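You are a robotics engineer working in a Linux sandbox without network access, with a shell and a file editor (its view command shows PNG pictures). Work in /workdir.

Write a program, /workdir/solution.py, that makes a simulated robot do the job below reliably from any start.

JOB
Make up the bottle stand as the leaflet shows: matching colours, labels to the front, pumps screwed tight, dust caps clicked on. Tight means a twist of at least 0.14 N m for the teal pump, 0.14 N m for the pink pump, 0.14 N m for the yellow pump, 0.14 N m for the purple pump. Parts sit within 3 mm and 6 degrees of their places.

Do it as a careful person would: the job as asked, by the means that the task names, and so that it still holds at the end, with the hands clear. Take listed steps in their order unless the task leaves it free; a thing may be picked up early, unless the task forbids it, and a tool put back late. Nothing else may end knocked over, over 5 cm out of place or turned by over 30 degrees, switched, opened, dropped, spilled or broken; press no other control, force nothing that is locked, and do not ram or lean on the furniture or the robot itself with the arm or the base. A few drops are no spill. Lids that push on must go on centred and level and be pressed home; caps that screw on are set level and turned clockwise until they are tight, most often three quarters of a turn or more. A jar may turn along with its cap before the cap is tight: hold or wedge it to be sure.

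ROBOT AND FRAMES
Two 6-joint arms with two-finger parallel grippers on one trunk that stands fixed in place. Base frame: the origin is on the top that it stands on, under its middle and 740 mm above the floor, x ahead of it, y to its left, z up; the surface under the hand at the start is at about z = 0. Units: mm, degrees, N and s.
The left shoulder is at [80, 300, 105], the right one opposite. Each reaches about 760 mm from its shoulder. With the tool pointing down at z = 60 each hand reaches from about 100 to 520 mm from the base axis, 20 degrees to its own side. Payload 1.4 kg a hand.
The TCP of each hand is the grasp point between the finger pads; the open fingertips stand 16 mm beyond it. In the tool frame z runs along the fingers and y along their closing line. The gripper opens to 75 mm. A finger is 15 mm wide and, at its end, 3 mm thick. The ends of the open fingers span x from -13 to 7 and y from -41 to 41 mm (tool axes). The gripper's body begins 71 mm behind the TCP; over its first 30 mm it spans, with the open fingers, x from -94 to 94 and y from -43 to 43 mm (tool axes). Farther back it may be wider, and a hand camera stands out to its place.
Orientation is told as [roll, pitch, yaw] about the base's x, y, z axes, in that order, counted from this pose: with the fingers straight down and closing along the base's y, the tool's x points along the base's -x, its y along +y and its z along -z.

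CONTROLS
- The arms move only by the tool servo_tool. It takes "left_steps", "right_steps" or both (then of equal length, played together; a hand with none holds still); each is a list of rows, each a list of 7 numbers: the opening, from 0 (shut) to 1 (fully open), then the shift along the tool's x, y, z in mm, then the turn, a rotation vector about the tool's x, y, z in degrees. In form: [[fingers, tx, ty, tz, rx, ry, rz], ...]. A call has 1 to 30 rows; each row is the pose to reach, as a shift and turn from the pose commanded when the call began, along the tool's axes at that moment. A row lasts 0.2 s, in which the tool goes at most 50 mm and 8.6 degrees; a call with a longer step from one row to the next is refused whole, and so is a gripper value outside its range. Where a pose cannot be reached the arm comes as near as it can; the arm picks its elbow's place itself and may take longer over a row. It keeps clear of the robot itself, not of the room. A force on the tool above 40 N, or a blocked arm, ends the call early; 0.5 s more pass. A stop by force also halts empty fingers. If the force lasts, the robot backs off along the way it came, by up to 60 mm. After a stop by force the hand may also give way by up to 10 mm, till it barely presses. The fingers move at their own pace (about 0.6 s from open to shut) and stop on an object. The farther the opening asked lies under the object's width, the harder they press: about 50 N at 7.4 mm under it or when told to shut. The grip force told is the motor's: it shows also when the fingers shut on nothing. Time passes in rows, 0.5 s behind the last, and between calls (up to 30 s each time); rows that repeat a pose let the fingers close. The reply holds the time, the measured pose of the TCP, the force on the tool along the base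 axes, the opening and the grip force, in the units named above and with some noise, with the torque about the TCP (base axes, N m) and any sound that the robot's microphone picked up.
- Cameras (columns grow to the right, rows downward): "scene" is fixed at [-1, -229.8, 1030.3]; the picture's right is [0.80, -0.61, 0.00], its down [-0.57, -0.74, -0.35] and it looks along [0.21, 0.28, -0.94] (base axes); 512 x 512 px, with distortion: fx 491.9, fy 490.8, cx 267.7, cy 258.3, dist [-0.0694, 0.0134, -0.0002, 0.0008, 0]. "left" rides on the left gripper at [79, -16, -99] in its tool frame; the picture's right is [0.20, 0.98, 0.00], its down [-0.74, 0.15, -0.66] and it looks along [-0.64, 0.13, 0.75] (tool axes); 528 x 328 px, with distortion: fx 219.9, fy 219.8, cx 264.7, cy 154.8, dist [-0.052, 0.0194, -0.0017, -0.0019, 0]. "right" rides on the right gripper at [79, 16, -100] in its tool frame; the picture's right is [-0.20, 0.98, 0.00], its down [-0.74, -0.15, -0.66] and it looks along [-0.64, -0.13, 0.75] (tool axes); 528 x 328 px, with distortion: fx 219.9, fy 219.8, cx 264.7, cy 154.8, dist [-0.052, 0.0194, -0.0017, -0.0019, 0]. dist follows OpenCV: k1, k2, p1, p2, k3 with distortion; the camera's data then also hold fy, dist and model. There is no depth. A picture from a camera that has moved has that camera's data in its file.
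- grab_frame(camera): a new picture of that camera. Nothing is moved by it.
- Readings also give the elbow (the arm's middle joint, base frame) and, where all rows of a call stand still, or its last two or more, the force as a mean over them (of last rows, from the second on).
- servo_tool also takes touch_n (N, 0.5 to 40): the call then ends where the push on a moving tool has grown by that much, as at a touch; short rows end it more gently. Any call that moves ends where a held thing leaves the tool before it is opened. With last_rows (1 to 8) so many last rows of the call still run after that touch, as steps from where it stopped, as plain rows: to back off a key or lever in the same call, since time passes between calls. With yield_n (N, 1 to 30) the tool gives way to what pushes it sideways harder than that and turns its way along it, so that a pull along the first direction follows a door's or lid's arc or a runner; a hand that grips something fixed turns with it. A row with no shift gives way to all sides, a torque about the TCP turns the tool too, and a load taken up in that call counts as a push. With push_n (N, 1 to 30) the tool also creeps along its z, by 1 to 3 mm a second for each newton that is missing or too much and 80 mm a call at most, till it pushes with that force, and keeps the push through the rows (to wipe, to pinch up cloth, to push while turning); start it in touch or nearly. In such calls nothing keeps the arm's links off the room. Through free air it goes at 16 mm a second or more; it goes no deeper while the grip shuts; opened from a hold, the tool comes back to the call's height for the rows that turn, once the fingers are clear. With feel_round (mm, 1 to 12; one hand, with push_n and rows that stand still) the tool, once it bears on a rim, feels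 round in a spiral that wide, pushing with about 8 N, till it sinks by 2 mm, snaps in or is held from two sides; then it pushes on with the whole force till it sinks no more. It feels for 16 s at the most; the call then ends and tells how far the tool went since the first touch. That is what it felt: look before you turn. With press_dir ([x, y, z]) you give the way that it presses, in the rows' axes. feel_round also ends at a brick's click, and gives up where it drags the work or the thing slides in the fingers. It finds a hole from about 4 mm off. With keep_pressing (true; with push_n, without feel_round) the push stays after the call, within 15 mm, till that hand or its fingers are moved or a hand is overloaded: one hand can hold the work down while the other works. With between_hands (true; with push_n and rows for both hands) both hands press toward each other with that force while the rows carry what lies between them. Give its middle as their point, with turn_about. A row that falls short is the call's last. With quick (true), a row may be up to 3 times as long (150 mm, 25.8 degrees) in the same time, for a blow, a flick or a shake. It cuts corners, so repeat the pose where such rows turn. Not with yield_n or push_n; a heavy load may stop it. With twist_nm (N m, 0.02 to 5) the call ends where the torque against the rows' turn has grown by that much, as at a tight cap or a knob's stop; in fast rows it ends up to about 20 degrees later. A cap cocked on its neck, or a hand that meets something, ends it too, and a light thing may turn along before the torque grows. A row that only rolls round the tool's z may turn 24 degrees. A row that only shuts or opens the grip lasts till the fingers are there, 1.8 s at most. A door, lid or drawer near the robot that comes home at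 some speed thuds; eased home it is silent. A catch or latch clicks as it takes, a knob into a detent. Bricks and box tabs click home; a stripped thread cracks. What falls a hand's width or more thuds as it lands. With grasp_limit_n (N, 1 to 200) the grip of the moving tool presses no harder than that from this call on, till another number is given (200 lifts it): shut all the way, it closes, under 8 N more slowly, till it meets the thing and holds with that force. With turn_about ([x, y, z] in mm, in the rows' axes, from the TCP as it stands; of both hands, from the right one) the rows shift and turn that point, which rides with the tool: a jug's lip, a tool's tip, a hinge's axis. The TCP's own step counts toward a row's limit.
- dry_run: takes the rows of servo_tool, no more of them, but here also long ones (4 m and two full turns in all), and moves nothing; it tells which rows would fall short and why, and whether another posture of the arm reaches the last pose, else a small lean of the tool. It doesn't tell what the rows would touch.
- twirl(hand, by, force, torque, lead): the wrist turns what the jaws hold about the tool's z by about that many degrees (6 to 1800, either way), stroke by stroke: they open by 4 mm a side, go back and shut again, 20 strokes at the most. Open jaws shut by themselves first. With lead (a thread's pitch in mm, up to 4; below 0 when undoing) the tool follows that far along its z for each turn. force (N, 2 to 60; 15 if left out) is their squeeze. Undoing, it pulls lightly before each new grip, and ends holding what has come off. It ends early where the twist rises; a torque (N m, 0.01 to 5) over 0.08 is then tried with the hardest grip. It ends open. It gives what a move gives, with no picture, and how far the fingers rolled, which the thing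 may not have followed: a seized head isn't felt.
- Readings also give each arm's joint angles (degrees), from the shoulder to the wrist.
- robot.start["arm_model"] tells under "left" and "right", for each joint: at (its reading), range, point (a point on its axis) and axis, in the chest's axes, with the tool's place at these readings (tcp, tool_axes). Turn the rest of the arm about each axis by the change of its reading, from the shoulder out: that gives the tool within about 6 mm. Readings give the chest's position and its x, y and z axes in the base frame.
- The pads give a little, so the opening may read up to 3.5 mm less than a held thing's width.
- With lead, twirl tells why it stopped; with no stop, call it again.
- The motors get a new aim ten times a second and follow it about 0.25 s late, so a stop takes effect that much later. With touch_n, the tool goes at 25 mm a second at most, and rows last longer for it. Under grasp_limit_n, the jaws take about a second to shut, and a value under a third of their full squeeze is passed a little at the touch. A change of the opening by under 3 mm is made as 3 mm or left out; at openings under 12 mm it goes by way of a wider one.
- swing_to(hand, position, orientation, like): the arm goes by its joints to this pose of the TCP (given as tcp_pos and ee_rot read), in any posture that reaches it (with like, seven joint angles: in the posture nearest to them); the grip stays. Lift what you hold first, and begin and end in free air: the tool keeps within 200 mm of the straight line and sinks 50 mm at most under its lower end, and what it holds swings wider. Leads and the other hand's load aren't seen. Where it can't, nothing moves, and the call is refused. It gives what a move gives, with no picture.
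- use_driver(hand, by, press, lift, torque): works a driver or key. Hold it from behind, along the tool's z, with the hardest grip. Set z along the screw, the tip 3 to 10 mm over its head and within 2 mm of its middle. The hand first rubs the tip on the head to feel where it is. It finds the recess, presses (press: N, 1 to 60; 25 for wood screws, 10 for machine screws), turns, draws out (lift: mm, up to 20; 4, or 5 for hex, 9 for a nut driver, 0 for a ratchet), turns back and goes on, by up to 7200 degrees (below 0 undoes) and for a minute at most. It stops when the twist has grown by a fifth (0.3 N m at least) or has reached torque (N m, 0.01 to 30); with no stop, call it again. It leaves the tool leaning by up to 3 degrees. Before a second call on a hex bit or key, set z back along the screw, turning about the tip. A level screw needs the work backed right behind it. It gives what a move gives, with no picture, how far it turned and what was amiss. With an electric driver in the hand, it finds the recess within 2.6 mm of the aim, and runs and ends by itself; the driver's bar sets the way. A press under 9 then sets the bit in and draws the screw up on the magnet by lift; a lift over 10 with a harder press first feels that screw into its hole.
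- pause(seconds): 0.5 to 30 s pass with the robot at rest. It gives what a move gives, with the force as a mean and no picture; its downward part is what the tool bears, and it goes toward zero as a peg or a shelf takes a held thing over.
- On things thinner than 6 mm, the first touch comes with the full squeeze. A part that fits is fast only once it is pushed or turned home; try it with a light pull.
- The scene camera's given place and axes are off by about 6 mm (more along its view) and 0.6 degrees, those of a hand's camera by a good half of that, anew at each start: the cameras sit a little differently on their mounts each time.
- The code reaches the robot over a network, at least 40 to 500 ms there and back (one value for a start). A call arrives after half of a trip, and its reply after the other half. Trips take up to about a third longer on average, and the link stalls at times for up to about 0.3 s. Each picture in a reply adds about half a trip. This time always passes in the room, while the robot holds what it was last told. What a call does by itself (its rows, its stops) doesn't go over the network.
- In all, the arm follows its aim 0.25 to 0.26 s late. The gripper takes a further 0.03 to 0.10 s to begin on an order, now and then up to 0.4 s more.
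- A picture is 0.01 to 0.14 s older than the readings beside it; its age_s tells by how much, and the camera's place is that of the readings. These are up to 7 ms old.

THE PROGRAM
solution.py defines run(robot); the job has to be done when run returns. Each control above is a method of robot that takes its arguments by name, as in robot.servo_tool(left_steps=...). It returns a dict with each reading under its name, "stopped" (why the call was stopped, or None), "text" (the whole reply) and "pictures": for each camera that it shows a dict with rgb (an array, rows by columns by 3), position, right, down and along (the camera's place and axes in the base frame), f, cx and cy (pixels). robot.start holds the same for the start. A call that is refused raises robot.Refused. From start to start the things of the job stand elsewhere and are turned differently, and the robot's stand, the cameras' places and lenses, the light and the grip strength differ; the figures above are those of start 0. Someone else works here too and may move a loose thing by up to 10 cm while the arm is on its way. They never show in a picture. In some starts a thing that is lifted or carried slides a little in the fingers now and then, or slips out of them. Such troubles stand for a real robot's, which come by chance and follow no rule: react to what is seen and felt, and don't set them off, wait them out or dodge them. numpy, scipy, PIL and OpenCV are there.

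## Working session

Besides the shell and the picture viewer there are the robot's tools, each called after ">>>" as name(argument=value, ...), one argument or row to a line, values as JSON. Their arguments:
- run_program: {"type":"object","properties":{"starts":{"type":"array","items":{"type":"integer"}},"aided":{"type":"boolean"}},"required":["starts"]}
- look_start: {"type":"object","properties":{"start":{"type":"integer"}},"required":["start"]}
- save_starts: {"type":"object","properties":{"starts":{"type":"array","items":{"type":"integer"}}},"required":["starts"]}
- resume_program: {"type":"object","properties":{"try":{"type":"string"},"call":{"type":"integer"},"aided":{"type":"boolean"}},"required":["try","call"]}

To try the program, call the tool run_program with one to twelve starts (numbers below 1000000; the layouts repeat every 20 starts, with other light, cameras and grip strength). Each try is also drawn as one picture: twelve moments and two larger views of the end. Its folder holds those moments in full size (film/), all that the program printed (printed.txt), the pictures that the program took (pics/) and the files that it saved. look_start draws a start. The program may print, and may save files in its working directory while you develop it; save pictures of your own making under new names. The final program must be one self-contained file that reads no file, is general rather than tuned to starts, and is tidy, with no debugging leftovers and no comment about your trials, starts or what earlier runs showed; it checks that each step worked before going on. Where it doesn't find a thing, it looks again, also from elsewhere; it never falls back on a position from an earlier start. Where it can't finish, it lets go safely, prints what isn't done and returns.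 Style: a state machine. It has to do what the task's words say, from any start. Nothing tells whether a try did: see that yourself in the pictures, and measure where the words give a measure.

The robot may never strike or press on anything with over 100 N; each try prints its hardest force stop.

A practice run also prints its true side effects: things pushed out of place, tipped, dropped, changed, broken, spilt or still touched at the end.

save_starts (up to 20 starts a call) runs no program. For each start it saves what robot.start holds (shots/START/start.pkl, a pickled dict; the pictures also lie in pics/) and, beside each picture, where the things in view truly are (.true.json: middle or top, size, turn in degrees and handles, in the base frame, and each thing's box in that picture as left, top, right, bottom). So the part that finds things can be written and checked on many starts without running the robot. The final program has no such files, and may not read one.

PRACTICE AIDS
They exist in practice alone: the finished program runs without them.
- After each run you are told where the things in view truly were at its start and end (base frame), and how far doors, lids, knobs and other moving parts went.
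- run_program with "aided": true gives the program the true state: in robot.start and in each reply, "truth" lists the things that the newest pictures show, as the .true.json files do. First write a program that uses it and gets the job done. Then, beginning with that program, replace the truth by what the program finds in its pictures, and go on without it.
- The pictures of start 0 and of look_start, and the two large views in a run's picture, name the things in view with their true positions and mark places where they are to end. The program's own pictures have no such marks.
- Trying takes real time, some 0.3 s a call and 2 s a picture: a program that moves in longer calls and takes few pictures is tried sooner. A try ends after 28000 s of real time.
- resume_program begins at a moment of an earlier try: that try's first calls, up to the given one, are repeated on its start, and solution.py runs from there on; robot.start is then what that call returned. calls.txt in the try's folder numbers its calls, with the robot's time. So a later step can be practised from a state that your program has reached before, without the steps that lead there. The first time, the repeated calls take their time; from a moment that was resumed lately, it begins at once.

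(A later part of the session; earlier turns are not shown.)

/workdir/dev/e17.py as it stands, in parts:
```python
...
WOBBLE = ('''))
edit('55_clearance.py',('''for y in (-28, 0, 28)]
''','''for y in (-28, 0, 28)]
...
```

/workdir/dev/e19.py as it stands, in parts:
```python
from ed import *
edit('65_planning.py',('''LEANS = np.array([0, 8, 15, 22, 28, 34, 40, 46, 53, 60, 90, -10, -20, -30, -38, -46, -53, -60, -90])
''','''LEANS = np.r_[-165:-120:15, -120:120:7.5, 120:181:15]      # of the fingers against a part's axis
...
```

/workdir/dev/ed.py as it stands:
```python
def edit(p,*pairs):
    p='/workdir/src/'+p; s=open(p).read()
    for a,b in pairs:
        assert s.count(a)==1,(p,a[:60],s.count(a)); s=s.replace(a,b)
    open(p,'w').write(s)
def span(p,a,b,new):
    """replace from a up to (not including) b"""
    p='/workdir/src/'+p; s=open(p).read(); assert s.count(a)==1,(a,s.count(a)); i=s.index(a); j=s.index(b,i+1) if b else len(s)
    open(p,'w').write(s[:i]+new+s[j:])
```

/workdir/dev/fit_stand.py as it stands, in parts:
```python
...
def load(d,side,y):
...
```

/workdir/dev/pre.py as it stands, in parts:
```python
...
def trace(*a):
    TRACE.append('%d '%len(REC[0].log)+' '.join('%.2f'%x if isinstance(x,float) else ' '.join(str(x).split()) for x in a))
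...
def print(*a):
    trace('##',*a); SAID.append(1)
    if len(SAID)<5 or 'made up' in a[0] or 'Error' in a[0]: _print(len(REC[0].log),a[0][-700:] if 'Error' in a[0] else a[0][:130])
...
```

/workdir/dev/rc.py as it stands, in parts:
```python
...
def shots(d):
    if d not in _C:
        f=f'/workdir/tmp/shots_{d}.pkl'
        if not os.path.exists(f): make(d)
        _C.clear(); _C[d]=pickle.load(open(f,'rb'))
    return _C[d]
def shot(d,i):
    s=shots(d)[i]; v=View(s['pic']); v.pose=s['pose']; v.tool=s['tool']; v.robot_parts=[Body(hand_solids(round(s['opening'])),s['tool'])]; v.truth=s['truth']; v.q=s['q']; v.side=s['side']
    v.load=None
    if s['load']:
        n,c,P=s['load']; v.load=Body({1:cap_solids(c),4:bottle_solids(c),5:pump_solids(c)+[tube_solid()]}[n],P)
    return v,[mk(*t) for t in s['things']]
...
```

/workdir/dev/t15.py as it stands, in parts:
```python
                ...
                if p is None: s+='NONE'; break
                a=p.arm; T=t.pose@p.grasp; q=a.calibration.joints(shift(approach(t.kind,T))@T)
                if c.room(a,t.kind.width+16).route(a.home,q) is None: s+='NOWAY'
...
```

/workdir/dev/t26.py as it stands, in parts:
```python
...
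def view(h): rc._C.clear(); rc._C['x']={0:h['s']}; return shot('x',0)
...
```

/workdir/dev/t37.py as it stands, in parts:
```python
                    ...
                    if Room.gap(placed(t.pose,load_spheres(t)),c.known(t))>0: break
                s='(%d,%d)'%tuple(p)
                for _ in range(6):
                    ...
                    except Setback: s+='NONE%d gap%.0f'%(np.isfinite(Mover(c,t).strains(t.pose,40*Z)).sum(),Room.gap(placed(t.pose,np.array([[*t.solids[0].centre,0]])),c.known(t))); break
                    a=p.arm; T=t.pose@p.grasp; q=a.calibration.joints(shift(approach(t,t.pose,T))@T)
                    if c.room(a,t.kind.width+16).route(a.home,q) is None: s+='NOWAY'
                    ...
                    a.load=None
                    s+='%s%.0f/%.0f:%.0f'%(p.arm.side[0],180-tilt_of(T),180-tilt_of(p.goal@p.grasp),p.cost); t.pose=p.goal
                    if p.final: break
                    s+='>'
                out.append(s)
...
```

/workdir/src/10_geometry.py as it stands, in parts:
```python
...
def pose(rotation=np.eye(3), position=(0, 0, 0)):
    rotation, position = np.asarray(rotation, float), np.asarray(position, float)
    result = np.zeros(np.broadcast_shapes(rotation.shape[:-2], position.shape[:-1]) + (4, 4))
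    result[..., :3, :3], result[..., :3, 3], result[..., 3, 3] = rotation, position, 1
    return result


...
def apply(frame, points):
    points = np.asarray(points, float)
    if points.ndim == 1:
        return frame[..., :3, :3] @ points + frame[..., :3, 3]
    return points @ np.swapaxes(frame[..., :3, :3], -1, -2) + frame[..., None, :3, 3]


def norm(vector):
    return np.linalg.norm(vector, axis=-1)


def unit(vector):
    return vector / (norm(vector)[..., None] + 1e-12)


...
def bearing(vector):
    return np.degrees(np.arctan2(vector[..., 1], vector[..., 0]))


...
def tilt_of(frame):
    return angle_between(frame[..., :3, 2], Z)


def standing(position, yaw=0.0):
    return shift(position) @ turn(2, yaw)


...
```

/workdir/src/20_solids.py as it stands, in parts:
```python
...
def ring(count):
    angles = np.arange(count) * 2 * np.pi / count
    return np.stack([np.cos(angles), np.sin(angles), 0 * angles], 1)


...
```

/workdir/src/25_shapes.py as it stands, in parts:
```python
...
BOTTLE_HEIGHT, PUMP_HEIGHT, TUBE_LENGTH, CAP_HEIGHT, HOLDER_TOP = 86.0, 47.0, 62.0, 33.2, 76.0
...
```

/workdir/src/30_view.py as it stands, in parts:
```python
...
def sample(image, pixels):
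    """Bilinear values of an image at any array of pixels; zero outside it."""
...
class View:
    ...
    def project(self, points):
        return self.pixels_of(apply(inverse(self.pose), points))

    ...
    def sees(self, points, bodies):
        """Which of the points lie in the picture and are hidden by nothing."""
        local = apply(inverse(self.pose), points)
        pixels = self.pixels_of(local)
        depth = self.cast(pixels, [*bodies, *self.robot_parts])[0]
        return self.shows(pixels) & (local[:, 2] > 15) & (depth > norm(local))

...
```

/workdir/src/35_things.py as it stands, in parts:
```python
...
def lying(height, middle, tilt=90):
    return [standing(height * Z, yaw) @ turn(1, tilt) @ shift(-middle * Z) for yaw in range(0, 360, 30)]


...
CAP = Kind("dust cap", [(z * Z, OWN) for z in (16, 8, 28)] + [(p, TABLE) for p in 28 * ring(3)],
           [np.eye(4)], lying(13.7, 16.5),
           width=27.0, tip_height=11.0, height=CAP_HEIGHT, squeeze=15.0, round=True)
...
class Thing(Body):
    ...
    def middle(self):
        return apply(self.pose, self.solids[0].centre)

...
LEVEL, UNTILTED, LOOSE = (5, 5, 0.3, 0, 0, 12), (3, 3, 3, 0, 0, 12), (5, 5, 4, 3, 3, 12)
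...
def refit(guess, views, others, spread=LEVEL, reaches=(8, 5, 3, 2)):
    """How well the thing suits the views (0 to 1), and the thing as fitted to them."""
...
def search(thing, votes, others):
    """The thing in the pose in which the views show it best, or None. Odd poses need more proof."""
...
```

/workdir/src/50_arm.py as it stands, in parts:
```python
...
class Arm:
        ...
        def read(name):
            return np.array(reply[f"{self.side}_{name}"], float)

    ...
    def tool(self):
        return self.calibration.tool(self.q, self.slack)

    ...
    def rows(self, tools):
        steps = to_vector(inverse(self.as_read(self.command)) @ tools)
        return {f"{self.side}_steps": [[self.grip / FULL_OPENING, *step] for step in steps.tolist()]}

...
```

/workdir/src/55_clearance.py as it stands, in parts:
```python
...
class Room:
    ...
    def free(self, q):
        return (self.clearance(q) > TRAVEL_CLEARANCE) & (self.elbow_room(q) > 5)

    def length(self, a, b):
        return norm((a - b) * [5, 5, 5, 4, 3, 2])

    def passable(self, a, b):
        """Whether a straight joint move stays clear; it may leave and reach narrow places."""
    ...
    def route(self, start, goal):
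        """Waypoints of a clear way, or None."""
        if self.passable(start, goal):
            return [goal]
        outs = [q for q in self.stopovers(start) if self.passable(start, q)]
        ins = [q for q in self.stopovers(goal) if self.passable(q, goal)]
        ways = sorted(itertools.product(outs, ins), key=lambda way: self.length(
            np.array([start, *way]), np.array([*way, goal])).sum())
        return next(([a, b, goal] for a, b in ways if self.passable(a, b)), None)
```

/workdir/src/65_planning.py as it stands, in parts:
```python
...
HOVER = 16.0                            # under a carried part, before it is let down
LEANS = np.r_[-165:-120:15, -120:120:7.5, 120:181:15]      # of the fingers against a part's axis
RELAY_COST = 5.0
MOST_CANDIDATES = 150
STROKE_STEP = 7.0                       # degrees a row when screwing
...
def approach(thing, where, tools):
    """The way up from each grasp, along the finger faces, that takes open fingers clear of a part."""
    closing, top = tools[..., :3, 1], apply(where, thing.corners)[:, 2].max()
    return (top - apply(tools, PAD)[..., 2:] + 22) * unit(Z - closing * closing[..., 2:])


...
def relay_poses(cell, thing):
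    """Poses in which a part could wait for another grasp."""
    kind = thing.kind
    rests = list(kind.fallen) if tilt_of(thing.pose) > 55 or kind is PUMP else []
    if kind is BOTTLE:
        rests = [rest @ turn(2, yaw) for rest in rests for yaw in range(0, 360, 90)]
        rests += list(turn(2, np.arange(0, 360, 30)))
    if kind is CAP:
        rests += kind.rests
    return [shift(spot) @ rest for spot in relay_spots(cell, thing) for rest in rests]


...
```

```bash
cd /workdir; cat dev/rc.py dev/t28.py dev/tl.py; grep -n '##' runs/023_start57/trace.txt | head -40; ls runs/023_start57/pics | sort -n | awk -F_ '$1>700' | tr '\n' ' '
```

```text
# cache of the looks of a run: python rc.py RUN...; load with shots(RUN)
import sys,pickle,os
from mock import *
def make(d):
    from rp import replay
    M,j,shots=replay(d,10**6); log=j.robot.log; out={}
    for i,(v,things) in shots.items():
        ld=v.robot_parts[1] if len(v.robot_parts)>1 else None
        out[i]=dict(pic=log[i-1][2]['pictures'][v.arm.side],side=v.arm.side,pose=v.pose,tool=v.tool,q=v.q,truth=log[i-1][2].get('truth'),opening=[r[v.arm.side+'_opening'] for n,k,r in log[:i] if n=='servo_tool'][-1],
            things=[(t.kind.name,t.colour,t.pose,t.clues) for t in things],load=None if ld is None else (len(ld.solids),ld.solids[0].colour,ld.pose))
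    pickle.dump(out,open(f'/workdir/tmp/shots_{d}.pkl','wb'))
def mk(name,colour,P,clues=None):
    kind,sol={'stand':(STAND,lambda c:stand_solids()),'leaflet':(LEAFLET,lambda c:leaflet_solids()),'pump holder':(HOLDER,lambda c:holder_solids()),'bottle':(BOTTLE,bottle_solids),'pump':(PUMP,pump_solids),'dust cap':(CAP,cap_solids)}[name]
    t=Thing(sol(colour),P,kind,colour); t.lost=False
    if clues is not None: t.clues=clues.copy()
    return t
_C={}
def shots(d):
    if d not in _C:
        f=f'/workdir/tmp/shots_{d}.pkl'
        if not os.path.exists(f): make(d)
        _C.clear(); _C[d]=pickle.load(open(f,'rb'))
    return _C[d]
def shot(d,i):
    s=shots(d)[i]; v=View(s['pic']); v.pose=s['pose']; v.tool=s['tool']; v.robot_parts=[Body(hand_solids(round(s['opening'])),s['tool'])]; v.truth=s['truth']; v.q=s['q']; v.side=s['side']
    v.load=None
    if s['load']:
        n,c,P=s['load']; v.load=Body({1:cap_solids(c),4:bottle_solids(c),5:pump_solids(c)+[tube_solid()]}[n],P)
    return v,[mk(*t) for t in s['things']]
def draw(d,i,s=1,box_=None,snap=2):
    v,things=shot(d,i); return show(v,things+[v.load]*bool(v.load),s=s,box_=box_,flip=True,snap=snap)
def sheet(items,cols=3,**k):
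    ims=[draw(*it,**k) for it in items]; ims+=[0*ims[0]]*(-len(ims)%cols)
    cv2.imwrite('/workdir/tmp/a.png',np.vstack([np.hstack(ims[i:i+cols]) for i in range(0,len(ims),cols)]))
if __name__=='__main__':
    for d in sys.argv[1:]: make(d)
from rc import *
d=sys.argv[1]; sheet([(d,int(i)) for i in sys.argv[2:]],snap=0)
import pickle,sys,glob
# tl.py run from to words...: true states in the log
start,log=pickle.load(open(glob.glob(f'/workdir/runs/{sys.argv[1]}/log.pkl')[0],'rb')); last=None
for i,(n,k,r) in enumerate(log,1):
    if int(sys.argv[2])<=i<=int(sys.argv[3]) and n=='grab_frame':
        s=[(t['name'].split()[-1],*t['centre'],t['yaw'],t['tilt']) for t in r.get('truth',[]) if all(w in t['name'] for w in sys.argv[4:])]
        if s!=last: print(i,k['camera'][0],str(s).replace('.0','').replace("'",'').replace(',',''))
        last=s
21:152 ## carry: the right arm was stopped (DROP pink bottle)
35:182 ## carry: the right arm was stopped (DROP yellow bottle)
46:209 ## carry: the right arm was stopped (DROP purple bottle)
59:238 ## carry: no clear way for the left arm
96:309 ## carry: no clear way for the left arm
172:435 ## carry: the right arm was stopped (DROP pink pump)
176:444 ## reach: no grasp takes the pink pump to its place
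290:627 ## reach: no grasp takes the pink pump to its place
291:629 ## reach: no grasp takes the pink pump to its place
292:631 ## reach: no grasp takes the pink pump to its place
293:633 ## reach: no grasp takes the pink pump to its place
294:635 ## reach: no grasp takes the pink pump to its place
295:637 ## reach: no grasp takes the pink pump to its place
330:700 ## carry: the right arm was stopped (DROP dust cap)
399:788 ## lower: the dust cap catches on the yellow pump
414:813 ## carry: the right arm was stopped (DROP dust cap)
483:905 ## lower: the dust cap catches on the purple pump
555:1002 ## lower: the dust cap catches on the yellow pump
617:1076 ## lower: the dust cap catches on the yellow pump
689:1165 ## lower: the dust cap catches on the purple pump
751:1242 ## lower: the dust cap catches on the purple pump
823:1338 ## lower: the dust cap catches on the yellow pump
885:1410 ## lower: the dust cap catches on the yellow pump
957:1503 ## lower: the dust cap catches on the purple pump
1019:1575 ## lower: the dust cap catches on the purple pump
1091:1667 ## lower: the dust cap catches on the yellow pump
1153:1733 ## lower: the dust cap catches on the yellow pump
1225:1817 ## lower: the dust cap catches on the purple pump
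1287:1888 ## lower: the dust cap catches on the purple pump
1302:1909 ## Not done: pink pump on the pink bottle (no grasp takes the pink pump to its place).
1303:1909 ## Not done: dust cap on the pink pump (what it goes on is not ready).
1304:1909 ## Not done: dust cap on the yellow pump (the dust cap catches on the yellow pump).
1305:1909 ## Not done: dust cap on the purple pump (the dust cap catches on the purple pump).
708_right.json 708_right.png 710_right.json 710_right.png 715_right.json 715_right.png 718_right.json 718_right.png 720_right.json 720_right.png 729_right.json 729_right.png 738_left.json 738_left.png 749_left.json 749_left.png 756_right.json 756_right.png 758_right.json 758_right.png 764_right.json 764_right.png 771_right.json 771_right.png 773_right.json 773_right.png 775_right.json 775_right.png 781_right.json 781_right.png 783_right.json 783_right.png 788_right.json 788_right.png 790_right.json 790_right.png 792_right.json 792_right.png 798_right.json 798_right.png 803_right.json 803_right.png 809_right.json 809_right.png 815_right.json 815_right.png 820_right.json 820_right.png 827_right.json 827_right.png 832_right.json 832_right.png 837_right.json 837_right.png 843_right.json 843_right.png 851_right.json 851_right.png 859_right.json 859_right.png 861_right.json 861_right.png 872_right.json 872_right.png 874_right.json 874_right.png 880_right.json 880_right.png 887_right.json 887_right.png 889_right.json 889_right.png 891_right.json 891_right.png 898_right.json 898_right.png 900_right.json 900_right.png 906_right.json 906_right.png 908_right.json 908_right.png 910_right.json 910_right.png 919_right.json 919_right.png 924_right.json 924_right.png 929_right.json 929_right.png 936_right.json 936_right.png 942_right.json 942_right.png 948_right.json 948_right.png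 954_right.json 954_right.png 960_right.json 960_right.png 965_right.json 965_right.png 970_right.json 970_right.png 979_right.json 979_right.png 981_right.json 981_right.png 993_right.json 993_right.png 995_right.json 995_right.png 1001_right.json 1001_right.png 1003_right.json 1003_right.png 1005_right.json 1005_right.png 1014_right.json 1014_right.png 1023_right.json 1023_right.png 1028_right.json 1028_right.png 1033_right.json 1033_right.png 1040_right.json 1040_right.png 1046_right.json 1046_right.png 1052_right.json 1052_right.png 1057_right.json 1057_right.png 1063_right.json 1063_right.png 1069_right.json 1069_right.png 1078_right.json 1078_right.png 1080_right.json 1080_right.png 1082_right.json 1082_right.png 1087_right.json 1087_right.png 1095_right.json 1095_right.png 1101_right.json 1101_right.png 1106_right.json 1106_right.png 1112_right.json 1112_right.png 1117_right.json 1117_right.png 1122_right.json 1122_right.png 1128_right.json 1128_right.png 1135_right.json 1135_right.png 1144_right.json 1144_right.png 1154_right.json 1154_right.png 1156_right.json 1156_right.png 1167_right.json 1167_right.png 1169_right.json 1169_right.png 1175_right.json 1175_right.png 1177_right.json 1177_right.png 1179_right.json 1179_right.png 1185_right.json 1185_right.png 1191_right.json 1191_right.png 1197_right.json 1197_right.png 1202_right.json 1202_right.png 1208_right.json 1208_right.png 1213_right.json 1213_right.png 1219_right.json 1219_right.png 1224_right.json 1224_right.png 1230_right.json 1230_right.png 1237_right.json 1237_right.png 1244_right.json 1244_right.png 1246_right.json 1246_right.png 1248_right.json 1248_right.png 1254_right.json 1254_right.png 1259_right.json 1259_right.png 1269_right.json 1269_right.png 1275_right.json 1275_right.png 1280_right.json 1280_right.png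 1289_right.json 1289_right.png 1295_right.json 1295_right.png 1302_right.json 1302_right.png 1310_right.json 1310_right.png 1315_right.json 1315_right.png 1322_right.json 1322_right.png 1325_right.json 1325_right.png 1336_right.json 1336_right.png 1338_right.json 1338_right.png 1344_right.json 1344_right.png 1346_right.json 1346_right.png 1348_right.json 1348_right.png 1356_right.json 1356_right.png 1364_right.json 1364_right.png 1369_right.json 1369_right.png 1375_right.json 1375_right.png 1380_right.json 1380_right.png 1385_right.json 1385_right.png 1392_right.json 1392_right.png 1398_right.json 1398_right.png 1405_right.json 1405_right.png 1413_right.json 1413_right.png 1420_right.json 1420_right.png 1422_right.json 1422_right.png 1424_right.json 1424_right.png 1429_right.json 1429_right.png 1434_right.json 1434_right.png 1439_right.json 1439_right.png 1444_right.json 1444_right.png 1450_right.json 1450_right.png 1455_right.json 1455_right.png 1461_right.json 1461_right.png 1467_right.json 1467_right.png 1475_right.json 1475_right.png 1484_right.json 1484_right.png 1493_right.json 1493_right.png 1495_right.json 1495_right.png 1506_right.json 1506_right.png 1508_right.json 1508_right.png 1513_right.json 1513_right.png 1515_right.json 1515_right.png 1517_right.json 1517_right.png 1523_right.json 1523_right.png 1529_right.json 1529_right.png 1535_right.json 1535_right.png 1540_right.json 1540_right.png 1550_right.json 1550_right.png 1555_right.json 1555_right.png 1561_right.json 1561_right.png 1567_right.json 1567_right.png 1574_right.json 1574_right.png 1580_right.json 1580_right.png 1587_right.json 1587_right.png 1589_right.json 1589_right.png 1591_right.json 1591_right.png 1597_right.json 1597_right.png 1602_right.json 1602_right.png 1609_right.json 1609_right.png 1616_right.json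 1616_right.png 1624_right.json 1624_right.png 1630_right.json 1630_right.png 1635_right.json 1635_right.png 1640_right.json 1640_right.png 1647_right.json 1647_right.png 1652_right.json 1652_right.png 1660_right.json 1660_right.png 1662_right.json 1662_right.png 1673_right.json 1673_right.png 1675_right.json 1675_right.png 1682_right.json 1682_right.png 1684_right.json 1684_right.png 1686_right.json 1686_right.png 1695_right.json 1695_right.png 1700_right.json 1700_right.png 1707_right.json 1707_right.png 1714_right.json 1714_right.png 1719_right.json 1719_right.png 1726_right.json 1726_right.png 1731_right.json 1731_right.png 1736_right.json 1736_right.png 1741_right.json 1741_right.png 1746_right.json 1746_right.png 1753_right.json 1753_right.png 1755_right.json 1755_right.png 1757_right.json 1757_right.png 1763_right.json 1763_right.png 1768_right.json 1768_right.png 1773_right.json 1773_right.png 1778_right.json 1778_right.png 1783_right.json 1783_right.png 1788_right.json 1788_right.png 1797_right.json 1797_right.png 1802_right.json 1802_right.png 1808_right.json 1808_right.png 1813_right.json 1813_right.png 1820_right.json 1820_right.png 1822_right.json 1822_right.png 1833_right.json 1833_right.png 1835_right.json 1835_right.png 1840_right.json 1840_right.png 1842_right.json 1842_right.png 1844_right.json 1844_right.png 1850_right.json 1850_right.png 1855_right.json 1855_right.png 1860_right.json 1860_right.png 1865_right.json 1865_right.png 1870_right.json 1870_right.png 1875_right.json 1875_right.png 1880_right.json 1880_right.png 1885_right.json 1885_right.png 1892_right.json 1892_right.png 1898_right.json 1898_right.png 1905_right.json 1905_right.png 1907_right.json 1907_right.png 1909_right.json 1909_right.png 1916_right.json 1916_right.png 1922_right.json 1922_right.png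 1927_right.json 1927_right.png 1932_right.json 1932_right.png 1941_right.json 1941_right.png 1946_right.json 1946_right.png 1951_right.json 1951_right.png 1957_right.json 1957_right.png 1964_right.json 1964_right.png 1969_right.json 1969_right.png 1976_right.json 1976_right.png 1978_right.json 1978_right.png 1987_left.json 1987_left.png 1990_right.json 1990_right.png 1992_right.json 1992_right.png 1994_right.json 1994_right.png 
```

```bash
cd /workdir; cat > dev/pic.py <<'E'
# pic.py RUN n...: pictures by file number
import sys,glob,cv2,numpy as np
d=glob.glob(f'/workdir/runs/{sys.argv[1]}')[0]; rows=[cv2.imread(glob.glob(f'{d}/pics/{int(n):03d}_*.png')[0])[::-1,::-1] for n in sys.argv[2:]]
while len(rows)%3: rows.append(0*rows[0])
cv2.imwrite('/workdir/tmp/a.png',np.vstack([np.hstack(rows[i:i+3]) for i in range(0,len(rows),3)]))
E
python dev/pic.py 023_start57 756 758 764 771 773 775 783 790 798
```

```text
(no output)
```

View /workdir/tmp/a.png

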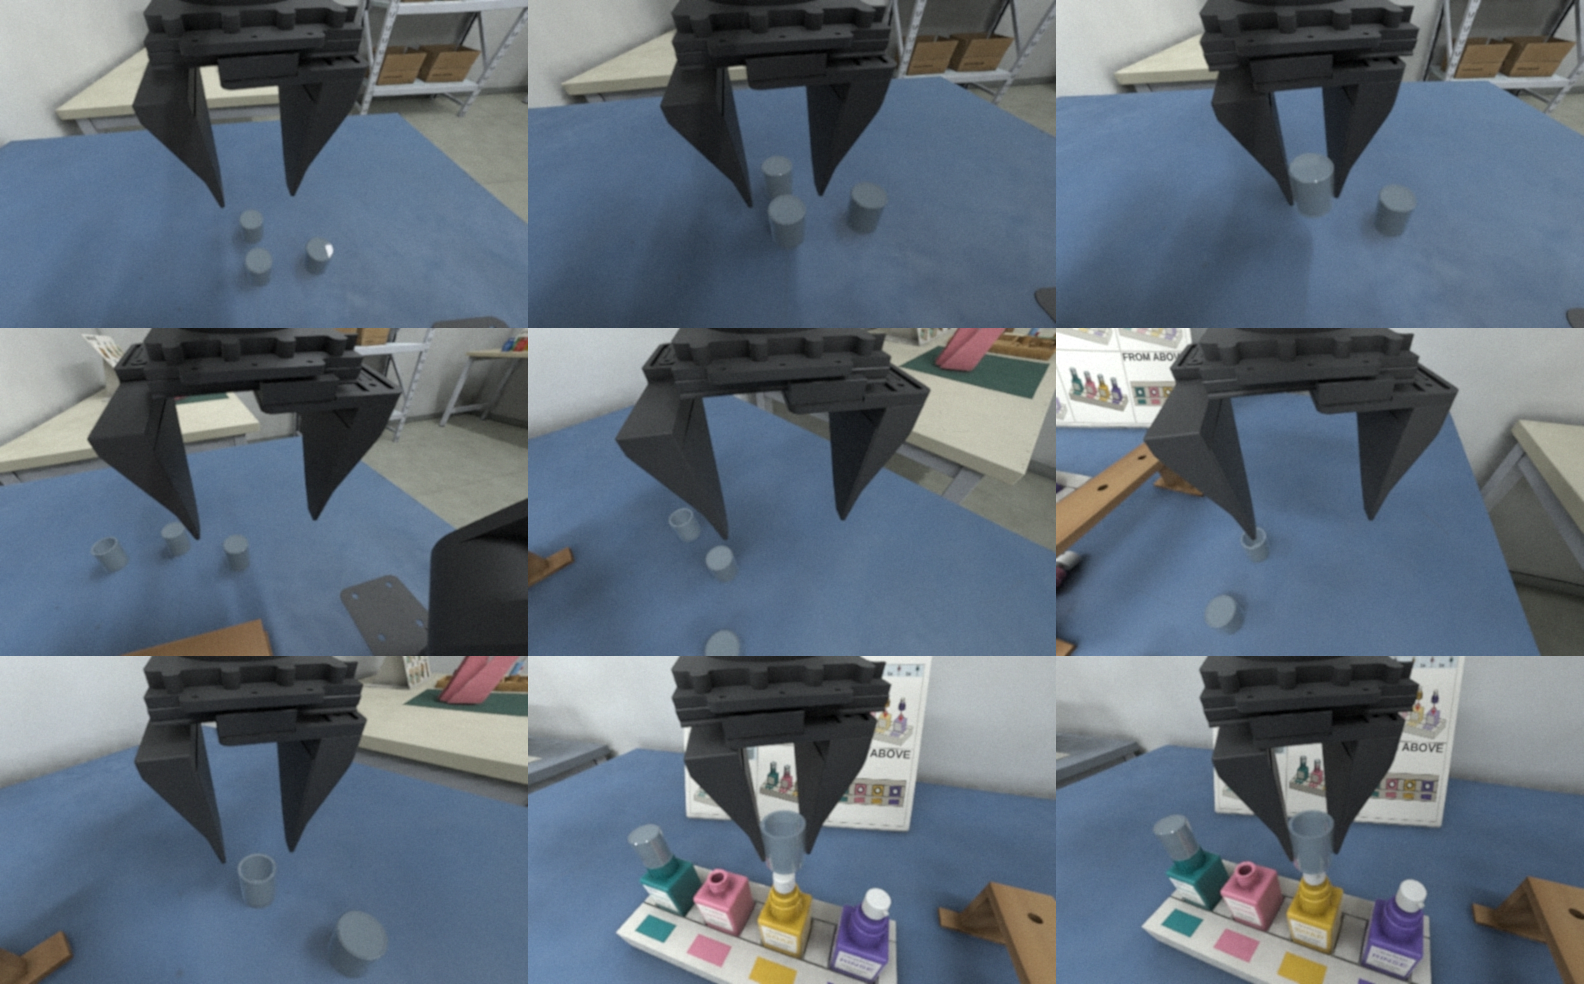

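```bash
cd /workdir; ls tmp/shots_* | xargs -n1 basename | tr '\n' ' '; echo; python - <<'E'
import glob,re
for f in sorted(glob.glob('/workdir/runs/02[0-2]*/trace.txt')):
    for l in open(f):
        if ' load ' in l:
            v=[float(x) for x in re.search(r'\[(.*?)\]',l).group(1).split()]
            if abs(v[2])>2.5 or abs(v[4])>3: print(f.split('/')[-2],l.strip())
E
cat dev/rp.py
```

```text
shots_021_start40.pkl shots_021_start41.pkl shots_021_start46.pkl shots_021_start48.pkl shots_021_start50.pkl shots_021_start54.pkl 
021_start40 177 load [ 0.05 -0.45 -2.67 0.01 0.3 0.11] 126 153 39.40 0.62
021_start40 206 load [ 1.9 0.4 9.91 -1.84 -7.15 0.66] 65 111 39.50 7.79
021_start40 208 load [-0.08 -0.5 -5.16 0.21 1.97 -0.23] 62 115 39.50 1.14
021_start40 390 load [-0.83 -0.61 4.62 -0.09 7.82 0.04] 62 75 25.90 7.40
021_start40 707 load [ 0.98 -0.22 -3.33 0.04 -1.11 -0.06] 39 43 26.20 1.01
021_start40 710 load [-0.43 -0.44 4.91 -0.12 12.44 0.18] 28 41 26.20 12.28
021_start40 719 load [-0.78 0.56 3.02 -0. -4.88 -0.09] 22 35 26.20 5.21
021_start40 757 load [ 1.1 0.68 -2.87 -0.05 0.68 0.05] 39 41 26.60 0.76
021_start41 232 load [-0.65 0.27 2.74 0.47 0.15 -0.65] 100 129 25.80 0.66
021_start41 259 load [-1.26 0.37 3.6 -0.08 7.26 0.11] 23 31 25.80 7.20
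021_start41 366 load [-0.96 0.5 3.24 -0.05 6.35 0.06] 22 30 25.80 5.88
021_start41 462 load [-1.2 -0.39 2.51 0.11 4. -0.1 ] 52 68 25.80 3.64
021_start41 561 load [-1.66 -0.47 2.78 0.06 2.83 -0.03] 18 29 25.80 3.19
021_start46 219 load [ 1.2 0.26 2.91 -0.03 -2.69 -0.53] 105 157 39.40 2.85
021_start46 221 load [-1.89 0.06 -1.14 0.12 4.03 -0.16] 99 153 39.40 3.76
021_start46 444 load [-1.31 -0.22 2.66 -0.37 5.02 0.35] 44 58 25.70 5.29
021_start46 807 load [-2.29 0.42 -0.5 -0.35 -7.45 -0.3 ] 27 42 26.50 7.20
021_start46 856 load [ -3.47 -0.53 -0.5 0.48 -16.44 0.67] 38 57 26.50 15.97
021_start46 961 load [ -5.4 -0.52 -3.05 0.34 -20.81 0.39] 48 60 26.90 20.73
021_start46 1056 load [-2.68 -0.03 -0.54 -0.09 -3.7 -0.08] 30 44 27.30 3.71
021_start46 1058 load [ 0.64 -0.09 -0.09 -0. 4.57 0.01] 40 45 27.30 4.32
021_start48 154 load [ 1.94 0.22 8.19 -1.74 -7.4 -0.08] 70 111 39.40 7.64
021_start48 165 load [ 0.92 -0.05 -3.87 0.23 -0.31 -0.7 ] 65 111 39.40 6.18
021_start48 637 load [ 1.58 -0.54 -1.83 0.08 -8.94 -0.03] 23 35 26.40 8.59
021_start48 640 load [-1.21 -0.1 0.07 0.13 12.13 -0.07] 31 37 26.40 8.99
021_start48 686 load [ -0.52 -0.14 -0.77 0.08 -10.54 -0. ] 24 34 26.40 10.19
021_start48 689 load [ 1.38 0.19 -1.3 -0.1 3.2 -0.01] 26 35 26.40 3.25
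021_start48 729 load [ -2.45 -0.62 2.44 0.09 -11.41 0.01] 18 34 26.90 10.98
021_start48 732 load [ 1.57 0.12 -1.61 -0.06 3.35 -0.01] 27 35 26.90 1.15
021_start48 777 load [-2.04 -0.55 3.04 -0.02 -0.2 0.01] 24 35 26.40 0.32
021_start48 861 load [-8.03 -2.53 -8.46 0.32 -0.54 -1.64] 41 58 39.80 4.54
021_start48 1176 load [ 1.61 0.99 -0.79 0.12 -16.48 -0.58] 33 76 39.40 16.88
021_start48 1178 load [ 5.04 0.86 -4. 0.23 8.27 0.35] 25 87 39.40 7.44
021_start48 1180 load [ 0.42 0.17 1.11 0. 11.56 0.09] 6 20 39.40 10.76
021_start48 1190 load [ -0.21 0.35 -0.77 -0.05 -12.42 -0.61] 21 54 39.40 11.16
021_start48 1192 load [ 1.25 -0.26 13.2 0.03 7.64 0.09] 16 48 39.40 7.23
021_start48 1203 load [ 2.29 -1.08 11.33 0. 3.19 0.45] 33 119 39.40 4.03
021_start48 1209 load [-0.72 -0.11 -1.75 0.04 -4.83 0.25] 15 31 39.40 2.97
021_start48 1217 load [ 2.96 0.13 -3.31 0.07 12.45 -0.25] 8 24 39.40 12.99
021_start48 1221 load [ 4. 0.12 -4.29 0.01 9.4 -0.11] 11 32 39.40 11.26
021_start48 1223 load [ 0.01 0.05 -0.41 -0.06 3.39 0.05] 8 23 39.40 4.98
021_start48 1227 load [ 0.84 -0.11 5.43 -0.09 13.55 0.57] 24 80 39.40 15.87
021_start48 1229 load [-1.42 -0.13 5.73 -0.09 0.44 0.19] 18 33 39.40 1.26
021_start50 154 load [0.24 0.05 3.9 0.05 0.1 0.01] 139 142 39.30 0.14
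021_start50 253 load [-2.24 0.38 4.11 0.36 0.89 -0.5 ] 107 128 26.10 0.91
021_start50 345 load [ 1.67 0.13 -2.52 0.22 -1.33 -0.19] 74 95 26.10 1.14
021_start50 445 load [-1.7 0.01 3.24 -0. 5.17 0.01] 29 38 25.80 5.67
021_start50 858 load [-0.27 0.27 -0.88 -0.17 3.6 0.32] 34 50 27.00 3.72
021_start54 419 load [-1.11 -0.32 2.21 -0.19 4.84 0.18] 38 51 25.80 5.31
021_start54 591 load [-0.35 -1.19 3.64 0.19 1.29 -0.2 ] 28 42 26.20 1.34
021_start54 593 load [-0.02 0.11 1.91 -0.08 6.31 0.15] 32 45 26.20 7.04
021_start54 714 load [ 2.18 0.29 -1. 0.49 11.17 0.24] 41 47 26.20 11.23
021_start54 716 load [-0.55 1.65 1.27 -0.38 -3.92 -0.06] 30 48 26.20 3.80
021_start54 720 load [ 0.74 -1.35 -1.88 0.24 5.04 0.02] 34 47 26.20 4.92
022_start41 693 load [ 0. 0.57 3.42 -0. -0. 0. ] 30 49 26.90 0.69
022_start42 129 load [ 0. 0.13 -6.43 -0. -0. 0. ] 114 154 39.20 0.36
022_start42 519 load [ 0. 0.22 -3.34 -0. -0. 0. ] 108 125 25.50 0.09
022_start42 872 load [ 0. -0.1 -3.45 0. -0. -0. ] 40 41 26.30 0.29
022_start43 156 load [ 0. 0.07 -4.15 -0. -0. -0. ] 131 156 39.30 0.57
022_start44 467 load [ 0. 0. -2.83 -0. 0. 0. ] 32 40 25.60 0.26
022_start52 215 load [ 0. -0.68 -13.13 -0. 0. 0. ] 51 96 39.50 0.74
022_start52 623 load [ 0. 0.2 3.03 -0. 0. 0. ] 41 46 27.00 0.40
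022_start54 154 load [ -0. 0.1 -12.69 -0. 0. 0. ] 91 147 39.50 0.50
022_start54 157 load [-0. -0.02 -4. -0. -0. 0. ] 125 149 39.50 0.49
# replay a run with the program that made it; hook(job,state,n) is called before each state
import sys,glob,pickle,re
sys.path.insert(0,'/workdir/dev')
from mock import Replay,show,mont,classimg,np,cv2
def replay(d,until,patch=None):
    src=open(glob.glob(f'/workdir/runs/{d}/solution.py')[0]).read(); src=src[:src.index('import pickle, time')] if 'import pickle, time' in src else src
    import types; M=types.ModuleType('sol'); sys.modules['sol']=M; M.trace=lambda *a:None; M.print=lambda *a:None
    exec(patch(src) if patch else src,M.__dict__); r=Replay(d); r.log=r.log[:until]; j=M.Job(r); shots={}
    look=M.Cell.look
    def spy(c,arm,*a,**k):
        v=look(c,arm,*a,**k); shots[r.i]=(v,[t.at(t.pose.copy()) for t in c.known()]); return v
    M.Cell.look=spy
    try: j.run()
    except EOFError as e: print(e)
    return M,j,shots
def draw(shot,s=2,box_=None,snap=2):
    v,things=shot; parts=v.robot_parts; v.robot_parts=parts[:1]; im=show(v,things+parts[1:],s=s,box_=box_,flip=True,snap=snap); v.robot_parts=parts; return im
```

```bash
cd /workdir; cat > dev/sl.py <<'E'
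# true slides: height of the held part under the TCP, between looks of one carry
import pickle,sys,glob,numpy as np
from scipy.spatial.transform import Rotation as R
for f in sorted(glob.glob(f'/workdir/runs/{sys.argv[1]}*/log.pkl')):
    start,log=pickle.load(open(f,'rb')); last=None; out=[]; rd=None; n_c=0
    for i,(n,k,r) in enumerate(log,1):
        if n=='servo_tool':
            rd=r; s=[x for x in k if x.endswith('steps')][0]
            if k[s][-1][0]>0: last=None
            if r['stopped'] and 'DROP' not in r['stopped']: out.append(f"{i}:STOP {r['stopped'][:40]}")
        if n=='grab_frame' and k['camera']!='scene' and rd[k['camera']+'_finger_force']>5:
            c=k['camera']; p=np.array(rd[c+'_tcp_pos']); T=[t for t in r.get('truth',[]) if 'stand' not in t['name'] and 'holder' not in t['name']]
            if not T: continue
            t=min(T,key=lambda t:np.linalg.norm(t['centre']-p)); d=R.from_euler('xyz',rd[c+'_ee_rot'],degrees=True).inv().apply(t['centre']-p)
            if last is None: n_c+=1
            elif last[0]==t['name'] and (abs(d-last[1])[2]>3.2 or abs(t['tilt']-last[2])>3): out.append(f"{i}:{t['name'].split()[-1]} {(d-last[1]).round()} t{last[2]:.0f}>{t['tilt']:.0f}")
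            last=(t['name'],d,t['tilt'])
    print(f.split('/')[-2],n_c,'; '.join(out)[:700],flush=True); del log
E
python dev/sl.py 022; python dev/sl.py 023
```

```text
022_start41 12 242:pump [6. 5. 3.] t0>0; 334:pump [5. 8. 5.] t0>0; 424:pump [ 2.  5. -4.] t0>0; 693:cap [0. 0. 7.] t0>0; 760:cap [ 3.  5. -4.] t0>0; 811:cap [ 2.  5. -4.] t0>1
022_start42 12 129:bottle [-2. -1. -4.] t1>2; 707:cap [ 1. -0.  6.] t1>1; 756:cap [ 2. -2.  5.] t0>0; 769:cap [ 0. -1.  1.] t0>5; 816:cap [1. 0. 6.] t0>0; 864:cap [ 5.  8. -5.] t0>1
022_start43 12 156:bottle [ 7.  2. -7.] t0>1; 184:bottle [6. 5. 5.] t1>1; 212:bottle [ 8.  6. -5.] t1>1; 635:cap [ 7. -1. -5.] t0>1
022_start44 12 195:bottle [-9. -9.  5.] t0>1; 226:bottle [-1. -4.  4.] t0>0
022_start45 12 239:pump [-2. -1. -3.] t0>1
022_start47 12 606:cap [10.  2.  5.] t0>1; 649:cap [11. -6.  4.] t1>1; 691:cap [-2. -1. -8.] t0>1; 758:cap [-0. -1. -7.] t0>1
022_start51 13 199:bottle [ 6. 10.  6.] t0>0; 229:bottle [2. 4. 5.] t0>0
022_start52 12 
022_start53 12 151:bottle [-10.  -3.   4.] t0>0; 177:bottle [ -6. -11.   6.] t0>0
022_start54 12 209:bottle [11. 18. -5.] t0>1; 235:pump [15. -1. -5.] t0>1; 689:cap [-4. -7. -4.] t1>0; 784:cap [ -2.   6. -12.] t0>1
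023_start55 9 225:bottle [ 8. -0. -6.] t0>1; 257:bottle [-2. -3. -3.] t1>0; 286:pump [ 9.  3. -9.] t0>1; 460:cap [ 7. 11. -8.] t0>1
023_start56 13 317:bottle [-8.  3. -4.] t90>0; 351:bottle [-4. -1. -2.] t90>0
023_start57 21 264:bottle [ 9. -2. -2.] t90>1; 285:bottle [5. 3. 8.] t0>1; 315:bottle [  1. -19.  -5.] t90>0; 344:pump [ 2. -2. -5.] t0>0
023_start58 12 309:bottle [-5. -1.  8.] t90>1; 331:bottle [-5. -1.  4.] t0>1
023_start59 26 384:bottle [-2.  4.  1.] t90>1; 432:bottle [  6.  -2. -10.] t90>4; 880:pump [-2. -2.  0.] t103>87; 987:pump [ 4. -2. -4.] t98>5; 1010:pump [-5.  3.  3.] t8>98; 1031:pump [ 4. -2. -2.] t101>2; 1129:cap [-16. -27.   5.] t0>2
023_start60 23 262:bottle [-8. 17. -5.] t90>0; 288:bottle [21. 20. -6.] t0>1; 321:bottle [ -2.  -4. -11.] t89>1
```

```bash
cd /workdir; for a in "52 208 240" "54 146 180" "42 120 150"; do set -- $a; awk -v a=$2 -v b=$3 '$1>=a && $1<=b' runs/022_start$1/trace.txt | grep -v ' stand ' | cut -c1-130; echo; done; grep -h ' load ' runs/023*/trace.txt | awk '{gsub(/[][]/," "); if ($5<-2.5||$5>2.5||$7>3||$7<-3) print}' | head -30
```

```text
211 load [ 0. -0. 1.77 -0. -0. 0. ] 62 116 39.50 0.58
211 carry 0.35 0.35
213 load [-0. 0.29 0.59 -0. 0. 0. ] 50 113 39.50 0.16
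215 load [ 0. -0.68 -13.13 -0. 0. 0. ] 51 96 39.50 0.74
221 catch 23 0.00 0.00 0.00 -0.87 -0.20 10.50 [ 1.4 -1.7 0.1]
222 down -7.11 [ 1.3 -2. 0.8]
226 seat purple bottle 0.75 [ 0.4 -0.19 0.35 0.05 0.36 0.31] [ 0. 0. 0. -0.33]
228 seat purple bottle 0.64 [ 0.26 0.42 0.24 -0.18 0.16 -0.23] [0.93 0. 0. 0.06]
234 plan teal pump right 28 2.25 0
236 confirm teal pump 0.86 [ 0.84 0.28 -0.14 -0. 0. -0.74] [0. 0. 0. 0.]

147 plan pink bottle left 0 0.94 0
149 confirm pink bottle 0.88 [ 0.21 1.22 0.3 -0. -0. -0.34] [ 1.26 -0.38 -0.17 -0.69]
154 load [ -0. 0.1 -12.69 -0. 0. 0. ] 91 147 39.50 0.50
154 carry 0.28 0.28
157 load [-0. -0.02 -4. -0. -0. 0. ] 125 149 39.50 0.49
159 load [-0. 0.14 -0.04 -0. -0. 0. ] 128 149 39.50 0.32
162 catch 23 0.00 0.00 0.00 -0.05 0.14 14.71 [ 1.9 -0.2 0.6]
164 down -1.10 [-0.4 -0.4 1.2]
168 seat pink bottle 0.89 [-0.22 -0.49 -0.56 0.05 -0.05 0.05] [0.5 0. 0. 0. ]
172 plan yellow bottle left 0 0.50 0
174 confirm yellow bottle 0.85 [ 0.36 0.35 1.25 -0. 0. 0.03] [ 0.41 -0.57 -0.35 -0.33]
179 load [-0. 0.18 -0. -0. 0. 0. ] 92 101 39.50 0.24
179 carry 0.13 0.13

120 confirm teal bottle 0.86 [-0.45 -0.94 -2.31 -0. 0. -0.63] [ 7.57 -2.02 0. 0. ]
127 load [ 0. -0.17 0.59 0. -0. -0. ] 132 154 39.20 0.73
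127 carry 0.09 0.09
129 load [ 0. 0.13 -6.43 -0. -0. 0. ] 114 154 39.20 0.36
131 load [ 0. 0. 0.06 -0. -0. 0. ] 113 154 39.20 0.39
137 catch 23 0.00 0.00 0.00 -1.10 -0.30 15.27 [1.8 0.4 1. ]
139 down 0.29 [-0.9 -0.4 2.3]
143 seat teal bottle 0.77 [ 0.07 -0.28 -0.23 -0.01 0.1 -0.01] [0.84 0. 0. 0. ]
145 confirm pink bottle 0.92 [ 0.33 0.06 0.04 -0. 0. 1.27] [ 0.91 -1.55 -0.45 -0.02]
149 plan pink bottle left 8 0.99 0

213 load  -0. -0.19 -9.1 0. -0. -0.   49 101 40.60 0.63
1180 load  -0. -0.12 -2.69 0. 0. 0.   35 37 26.30 1.31
```

```bash
cd /workdir; export OMP_NUM_THREADS=1; cd dev; (for r in 023_start57 022_start42 022_start44 022_start47 022_start52 023_start55 023_start56; do python rc.py $r; done > /dev/null 2>&1 &  for r in 023_start59 022_start43 022_start45 022_start51 022_start53 023_start58 023_start60; do python rc.py $r; done >/dev/null 2>&1; wait); cd ..; ls -la tmp/shots_* | wc -l; grep -h ' down ' runs/022*/trace.txt | awk '{print $3}' | sort -n | tr '\n' ' '
```

```text
Still running in the background as job /tmp/bash_jobs.1000/b852b57d71a0 (pid 16558).
```

```bash
cd /workdir; cat > dev/e20.py <<'E'
from ed import *
edit('55_clearance.py',
("""        return next(([a, b, goal] for a, b in ways if self.passable(a, b)), None)
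""","""        way = next(([a, b] for a, b in ways if self.passable(a, b)), None) or self.detour(outs, ins)
        return way and [*way, goal]

    def detour(self, outs, ins):
        \"\"\"A roundabout way, grown from both ends through postures that are drawn by lot.\"\"\"
        drawn = np.random.default_rng(0).uniform([-80, -30, 30, -80, -70, -115], [80, 70, 140, 85, 70, 115], (1500, 6))
        drawn = drawn[self.free(drawn) & (self.arm.calibration.tool(drawn)[:, 2, 3] < 330)]
        trees = [[[q] for q in ends] for ends in (outs, ins)]
        for q in drawn[np.argsort(self.length(drawn, outs[0]) + self.length(drawn, ins[0]))[:80]]:
            for tree in trees:
                nearest = sorted(tree, key=lambda path: self.length(path[-1], q))[:3]
                tree += itertools.islice(([*path, q] for path in nearest if self.passable(path[-1], q)), 1)
            if all(tree[-1][-1] is q for tree in trees):
                return trees[0][-1] + trees[1][-1][-2::-1]
        return None
"""))
edit('65_planning.py',
("""    if kind is CAP:
        rests += kind.rests
""","""    if kind is CAP:
        rests += kind.rests + (TOPPLING if tilt_of(thing.pose) > 135 else [])
"""),
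("""RELAY_COST = 5.0
""","""TOPPLING = lying(19, 16.5, 112.5)       # let go like this, a cap that stood on its head lies down
RELAY_COST = 5.0
"""),
("LEANS = np.r_[-165:-120:15, -120:120:7.5, 120:181:15]      # of the fingers against a part's axis","LEANS = np.arange(-172.5, 181, 7.5)     # of the fingers against a part's axis"))
E
cd dev; python e20.py; cd ..; python - <<'E'
s=open('/workdir/dev/t37.py').read()
s=s.replace("t.pose=p.goal\n","t.pose=p.goal\n                    if t.kind is CAP and 100<tilt_of(t.pose)<130: t.pose=standing([*t.middle[:2],0],bearing(t.pose[:3,2]))@CAP.fallen[0]\n").replace("s='(%d,%d)'%tuple(p)","s='(%d,%d,t%d)'%(*p,tilt_of(t.pose))")
open('/workdir/dev/t37.py','w').write(s)
s=open('/workdir/dev/t15.py').read().replace("approach(t.kind,T)","approach(t,t.pose,T)"); open('/workdir/dev/t15.py','w').write(s)
E
free -m | head -2
```

```text
               total        used        free      shared  buff/cache   available
Mem:            3987         562        2175          13        1498        3424
```

```bash
cd /workdir; ls -la tmp/shots_* | awk '{print $8,$9}'; ps aux | grep rc.py | grep -v grep | awk '{print $10,$13}'
```

```text
04:29 tmp/shots_021_start40.pkl
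04:28 tmp/shots_021_start41.pkl
04:34 tmp/shots_021_start46.pkl
04:30 tmp/shots_021_start48.pkl
04:32 tmp/shots_021_start50.pkl
04:27 tmp/shots_021_start54.pkl
07:27 tmp/shots_022_start42.pkl
07:32 tmp/shots_022_start43.pkl
07:28 tmp/shots_022_start44.pkl
07:33 tmp/shots_022_start45.pkl
07:28 tmp/shots_022_start47.pkl
07:33 tmp/shots_022_start51.pkl
07:29 tmp/shots_022_start52.pkl
07:34 tmp/shots_022_start53.pkl
07:31 tmp/shots_023_start55.pkl
07:33 tmp/shots_023_start56.pkl
07:26 tmp/shots_023_start57.pkl
07:42 tmp/shots_023_start58.pkl
07:31 tmp/shots_023_start59.pkl
1:06 023_start60
```

```bash
cd /workdir; cat > dev/t39.py <<'E'
from rc import *
def hollow(cap,view,others,end=1):
    spots=np.vstack([r*ring(16) for r in (3,6,8.5,12.3)])+end*CAP_HEIGHT*Z+(2*end-1)*.3*Z
    pts=apply(cap.pose,spots); facing=unit(view.eye-pts.mean(0))@cap.pose[:3,2]*(2*end-1)
    if facing<.3 or not view.sees(pts,others).all(): return None
    L=sample(view.image,view.project(pts)).sum(-1).reshape(4,16)
    inner=L[:3].ravel(); rim=np.median(L[3])
    return norm(view.eye-pts[0]),facing,np.median(inner)/rim,np.percentile(inner,15)/np.percentile(L[3],75),np.subtract(*np.percentile(inner,[85,15]))/rim
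out=[]
for f in sorted(glob.glob('/workdir/tmp/shots_02[23]*')):
    d=f.split('shots_')[1][:-4]
    for i,s in list(shots(d).items()):
        caps=[t for t in s['things'] if t[0]=='dust cap' and t[2][2,3]<40 and norm(t[2][:3,3]-s['pose'][:3,3])<260]
        if not caps: continue
        v,things=shot(d,i)
        if v.load: v.robot_parts.append(v.load)
        for c in things:
            if c.kind is CAP and c.pose[2,3]<40 and norm(c.pose[:3,3]-v.eye)<260:
                o=[t for t in things if t is not c]
                if not v.sees(apply(c.pose,c.corners),o).all(): continue
                sc,fd=refit(c,[v],o,UNTILTED); h=hollow(fd,v,o)
                T=[t for t in v.truth if 'cap' in t['name']]
                if h is None or not T or sc<.5: continue
                t=min(T,key=lambda t:norm(np.array(t['centre'])-c.middle)); out.append((d,i,t['tilt'],sc,*h))
pickle.dump(out,open('/workdir/tmp/hollow.pkl','wb'))
A=np.array([o[2:] for o in out])
for lo,hi in ((0,170),(170,215),(215,300)):
  for inv in (0,1):
    B=A[((A[:,0]>90)==inv)&(A[:,2]>lo)&(A[:,2]<=hi)]
    if len(B): print(lo,inv,len(B),*[np.percentile(B[:,k],[0,5,50,95,100]) for k in (4,5,6)])
E
cd dev; python t39.py
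```

```text
0 0 46 [1.04 1.05 1.07 1.09 1.1 ] [0.97 1.   1.02 1.05 1.06] [0.01 0.01 0.02 0.04 0.06]
0 1 6 [0.87 0.87 0.9  0.92 0.92] [0.77 0.77 0.82 0.86 0.86] [0.07 0.07 0.09 0.11 0.12]
170 0 24 [1.05 1.05 1.06 1.08 1.1 ] [0.99 0.99 1.02 1.03 1.04] [0.01 0.01 0.01 0.02 0.02]
170 1 6 [0.97 0.98 0.98 1.   1.  ] [0.9  0.9  0.91 0.92 0.92] [0.06 0.06 0.08 0.08 0.08]
215 0 28 [1.03 1.03 1.06 1.08 1.09] [1.   1.01 1.04 1.06 1.07] [0.01 0.01 0.02 0.03 0.04]
215 1 5 [0.85 0.85 0.87 0.99 0.99] [0.78 0.78 0.83 0.91 0.91] [0.08 0.08 0.08 0.15 0.16]
```

```bash
cd /workdir; grep -h ' down ' runs/022*/trace.txt | awk '{printf "%.1f\n",$3}' | sort -n | tr '\n' ' '; echo; grep -B6 ' down -[34]' runs/022*/trace.txt | cut -c10-140 | head -40; ps aux | grep rc.py | grep -v grep | wc -l
```

```text
-7.1 -1.4 -1.4 -1.4 -1.3 -1.2 -1.1 -0.8 -0.8 -0.8 -0.7 -0.6 -0.6 -0.5 -0.5 -0.4 -0.4 -0.4 -0.4 -0.4 -0.4 -0.3 -0.3 -0.3 -0.3 -0.2 -0.2 -0.2 -0.2 -0.1 -0.1 -0.1 -0.1 -0.1 -0.0 0.0 0.1 0.1 0.2 0.2 0.2 0.2 0.2 0.2 0.2 0.3 0.3 0.3 0.3 0.3 0.3 0.3 0.3 0.4 0.4 0.4 0.4 0.4 0.4 0.4 0.5 0.5 0.5 0.5 0.5 0.5 0.5 0.6 0.6 0.6 0.6 0.7 0.7 0.7 0.7 0.7 0.7 0.8 0.8 0.8 0.8 0.8 0.8 0.8 0.8 0.8 0.8 0.8 0.9 0.9 0.9 0.9 0.9 0.9 0.9 0.9 0.9 1.0 1.0 1.0 1.1 1.1 1.1 1.2 1.2 1.2 1.2 1.2 1.3 1.3 1.4 1.4 1.4 1.5 1.5 1.5 1.5 1.6 1.8 1.9 3.1 
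1
```

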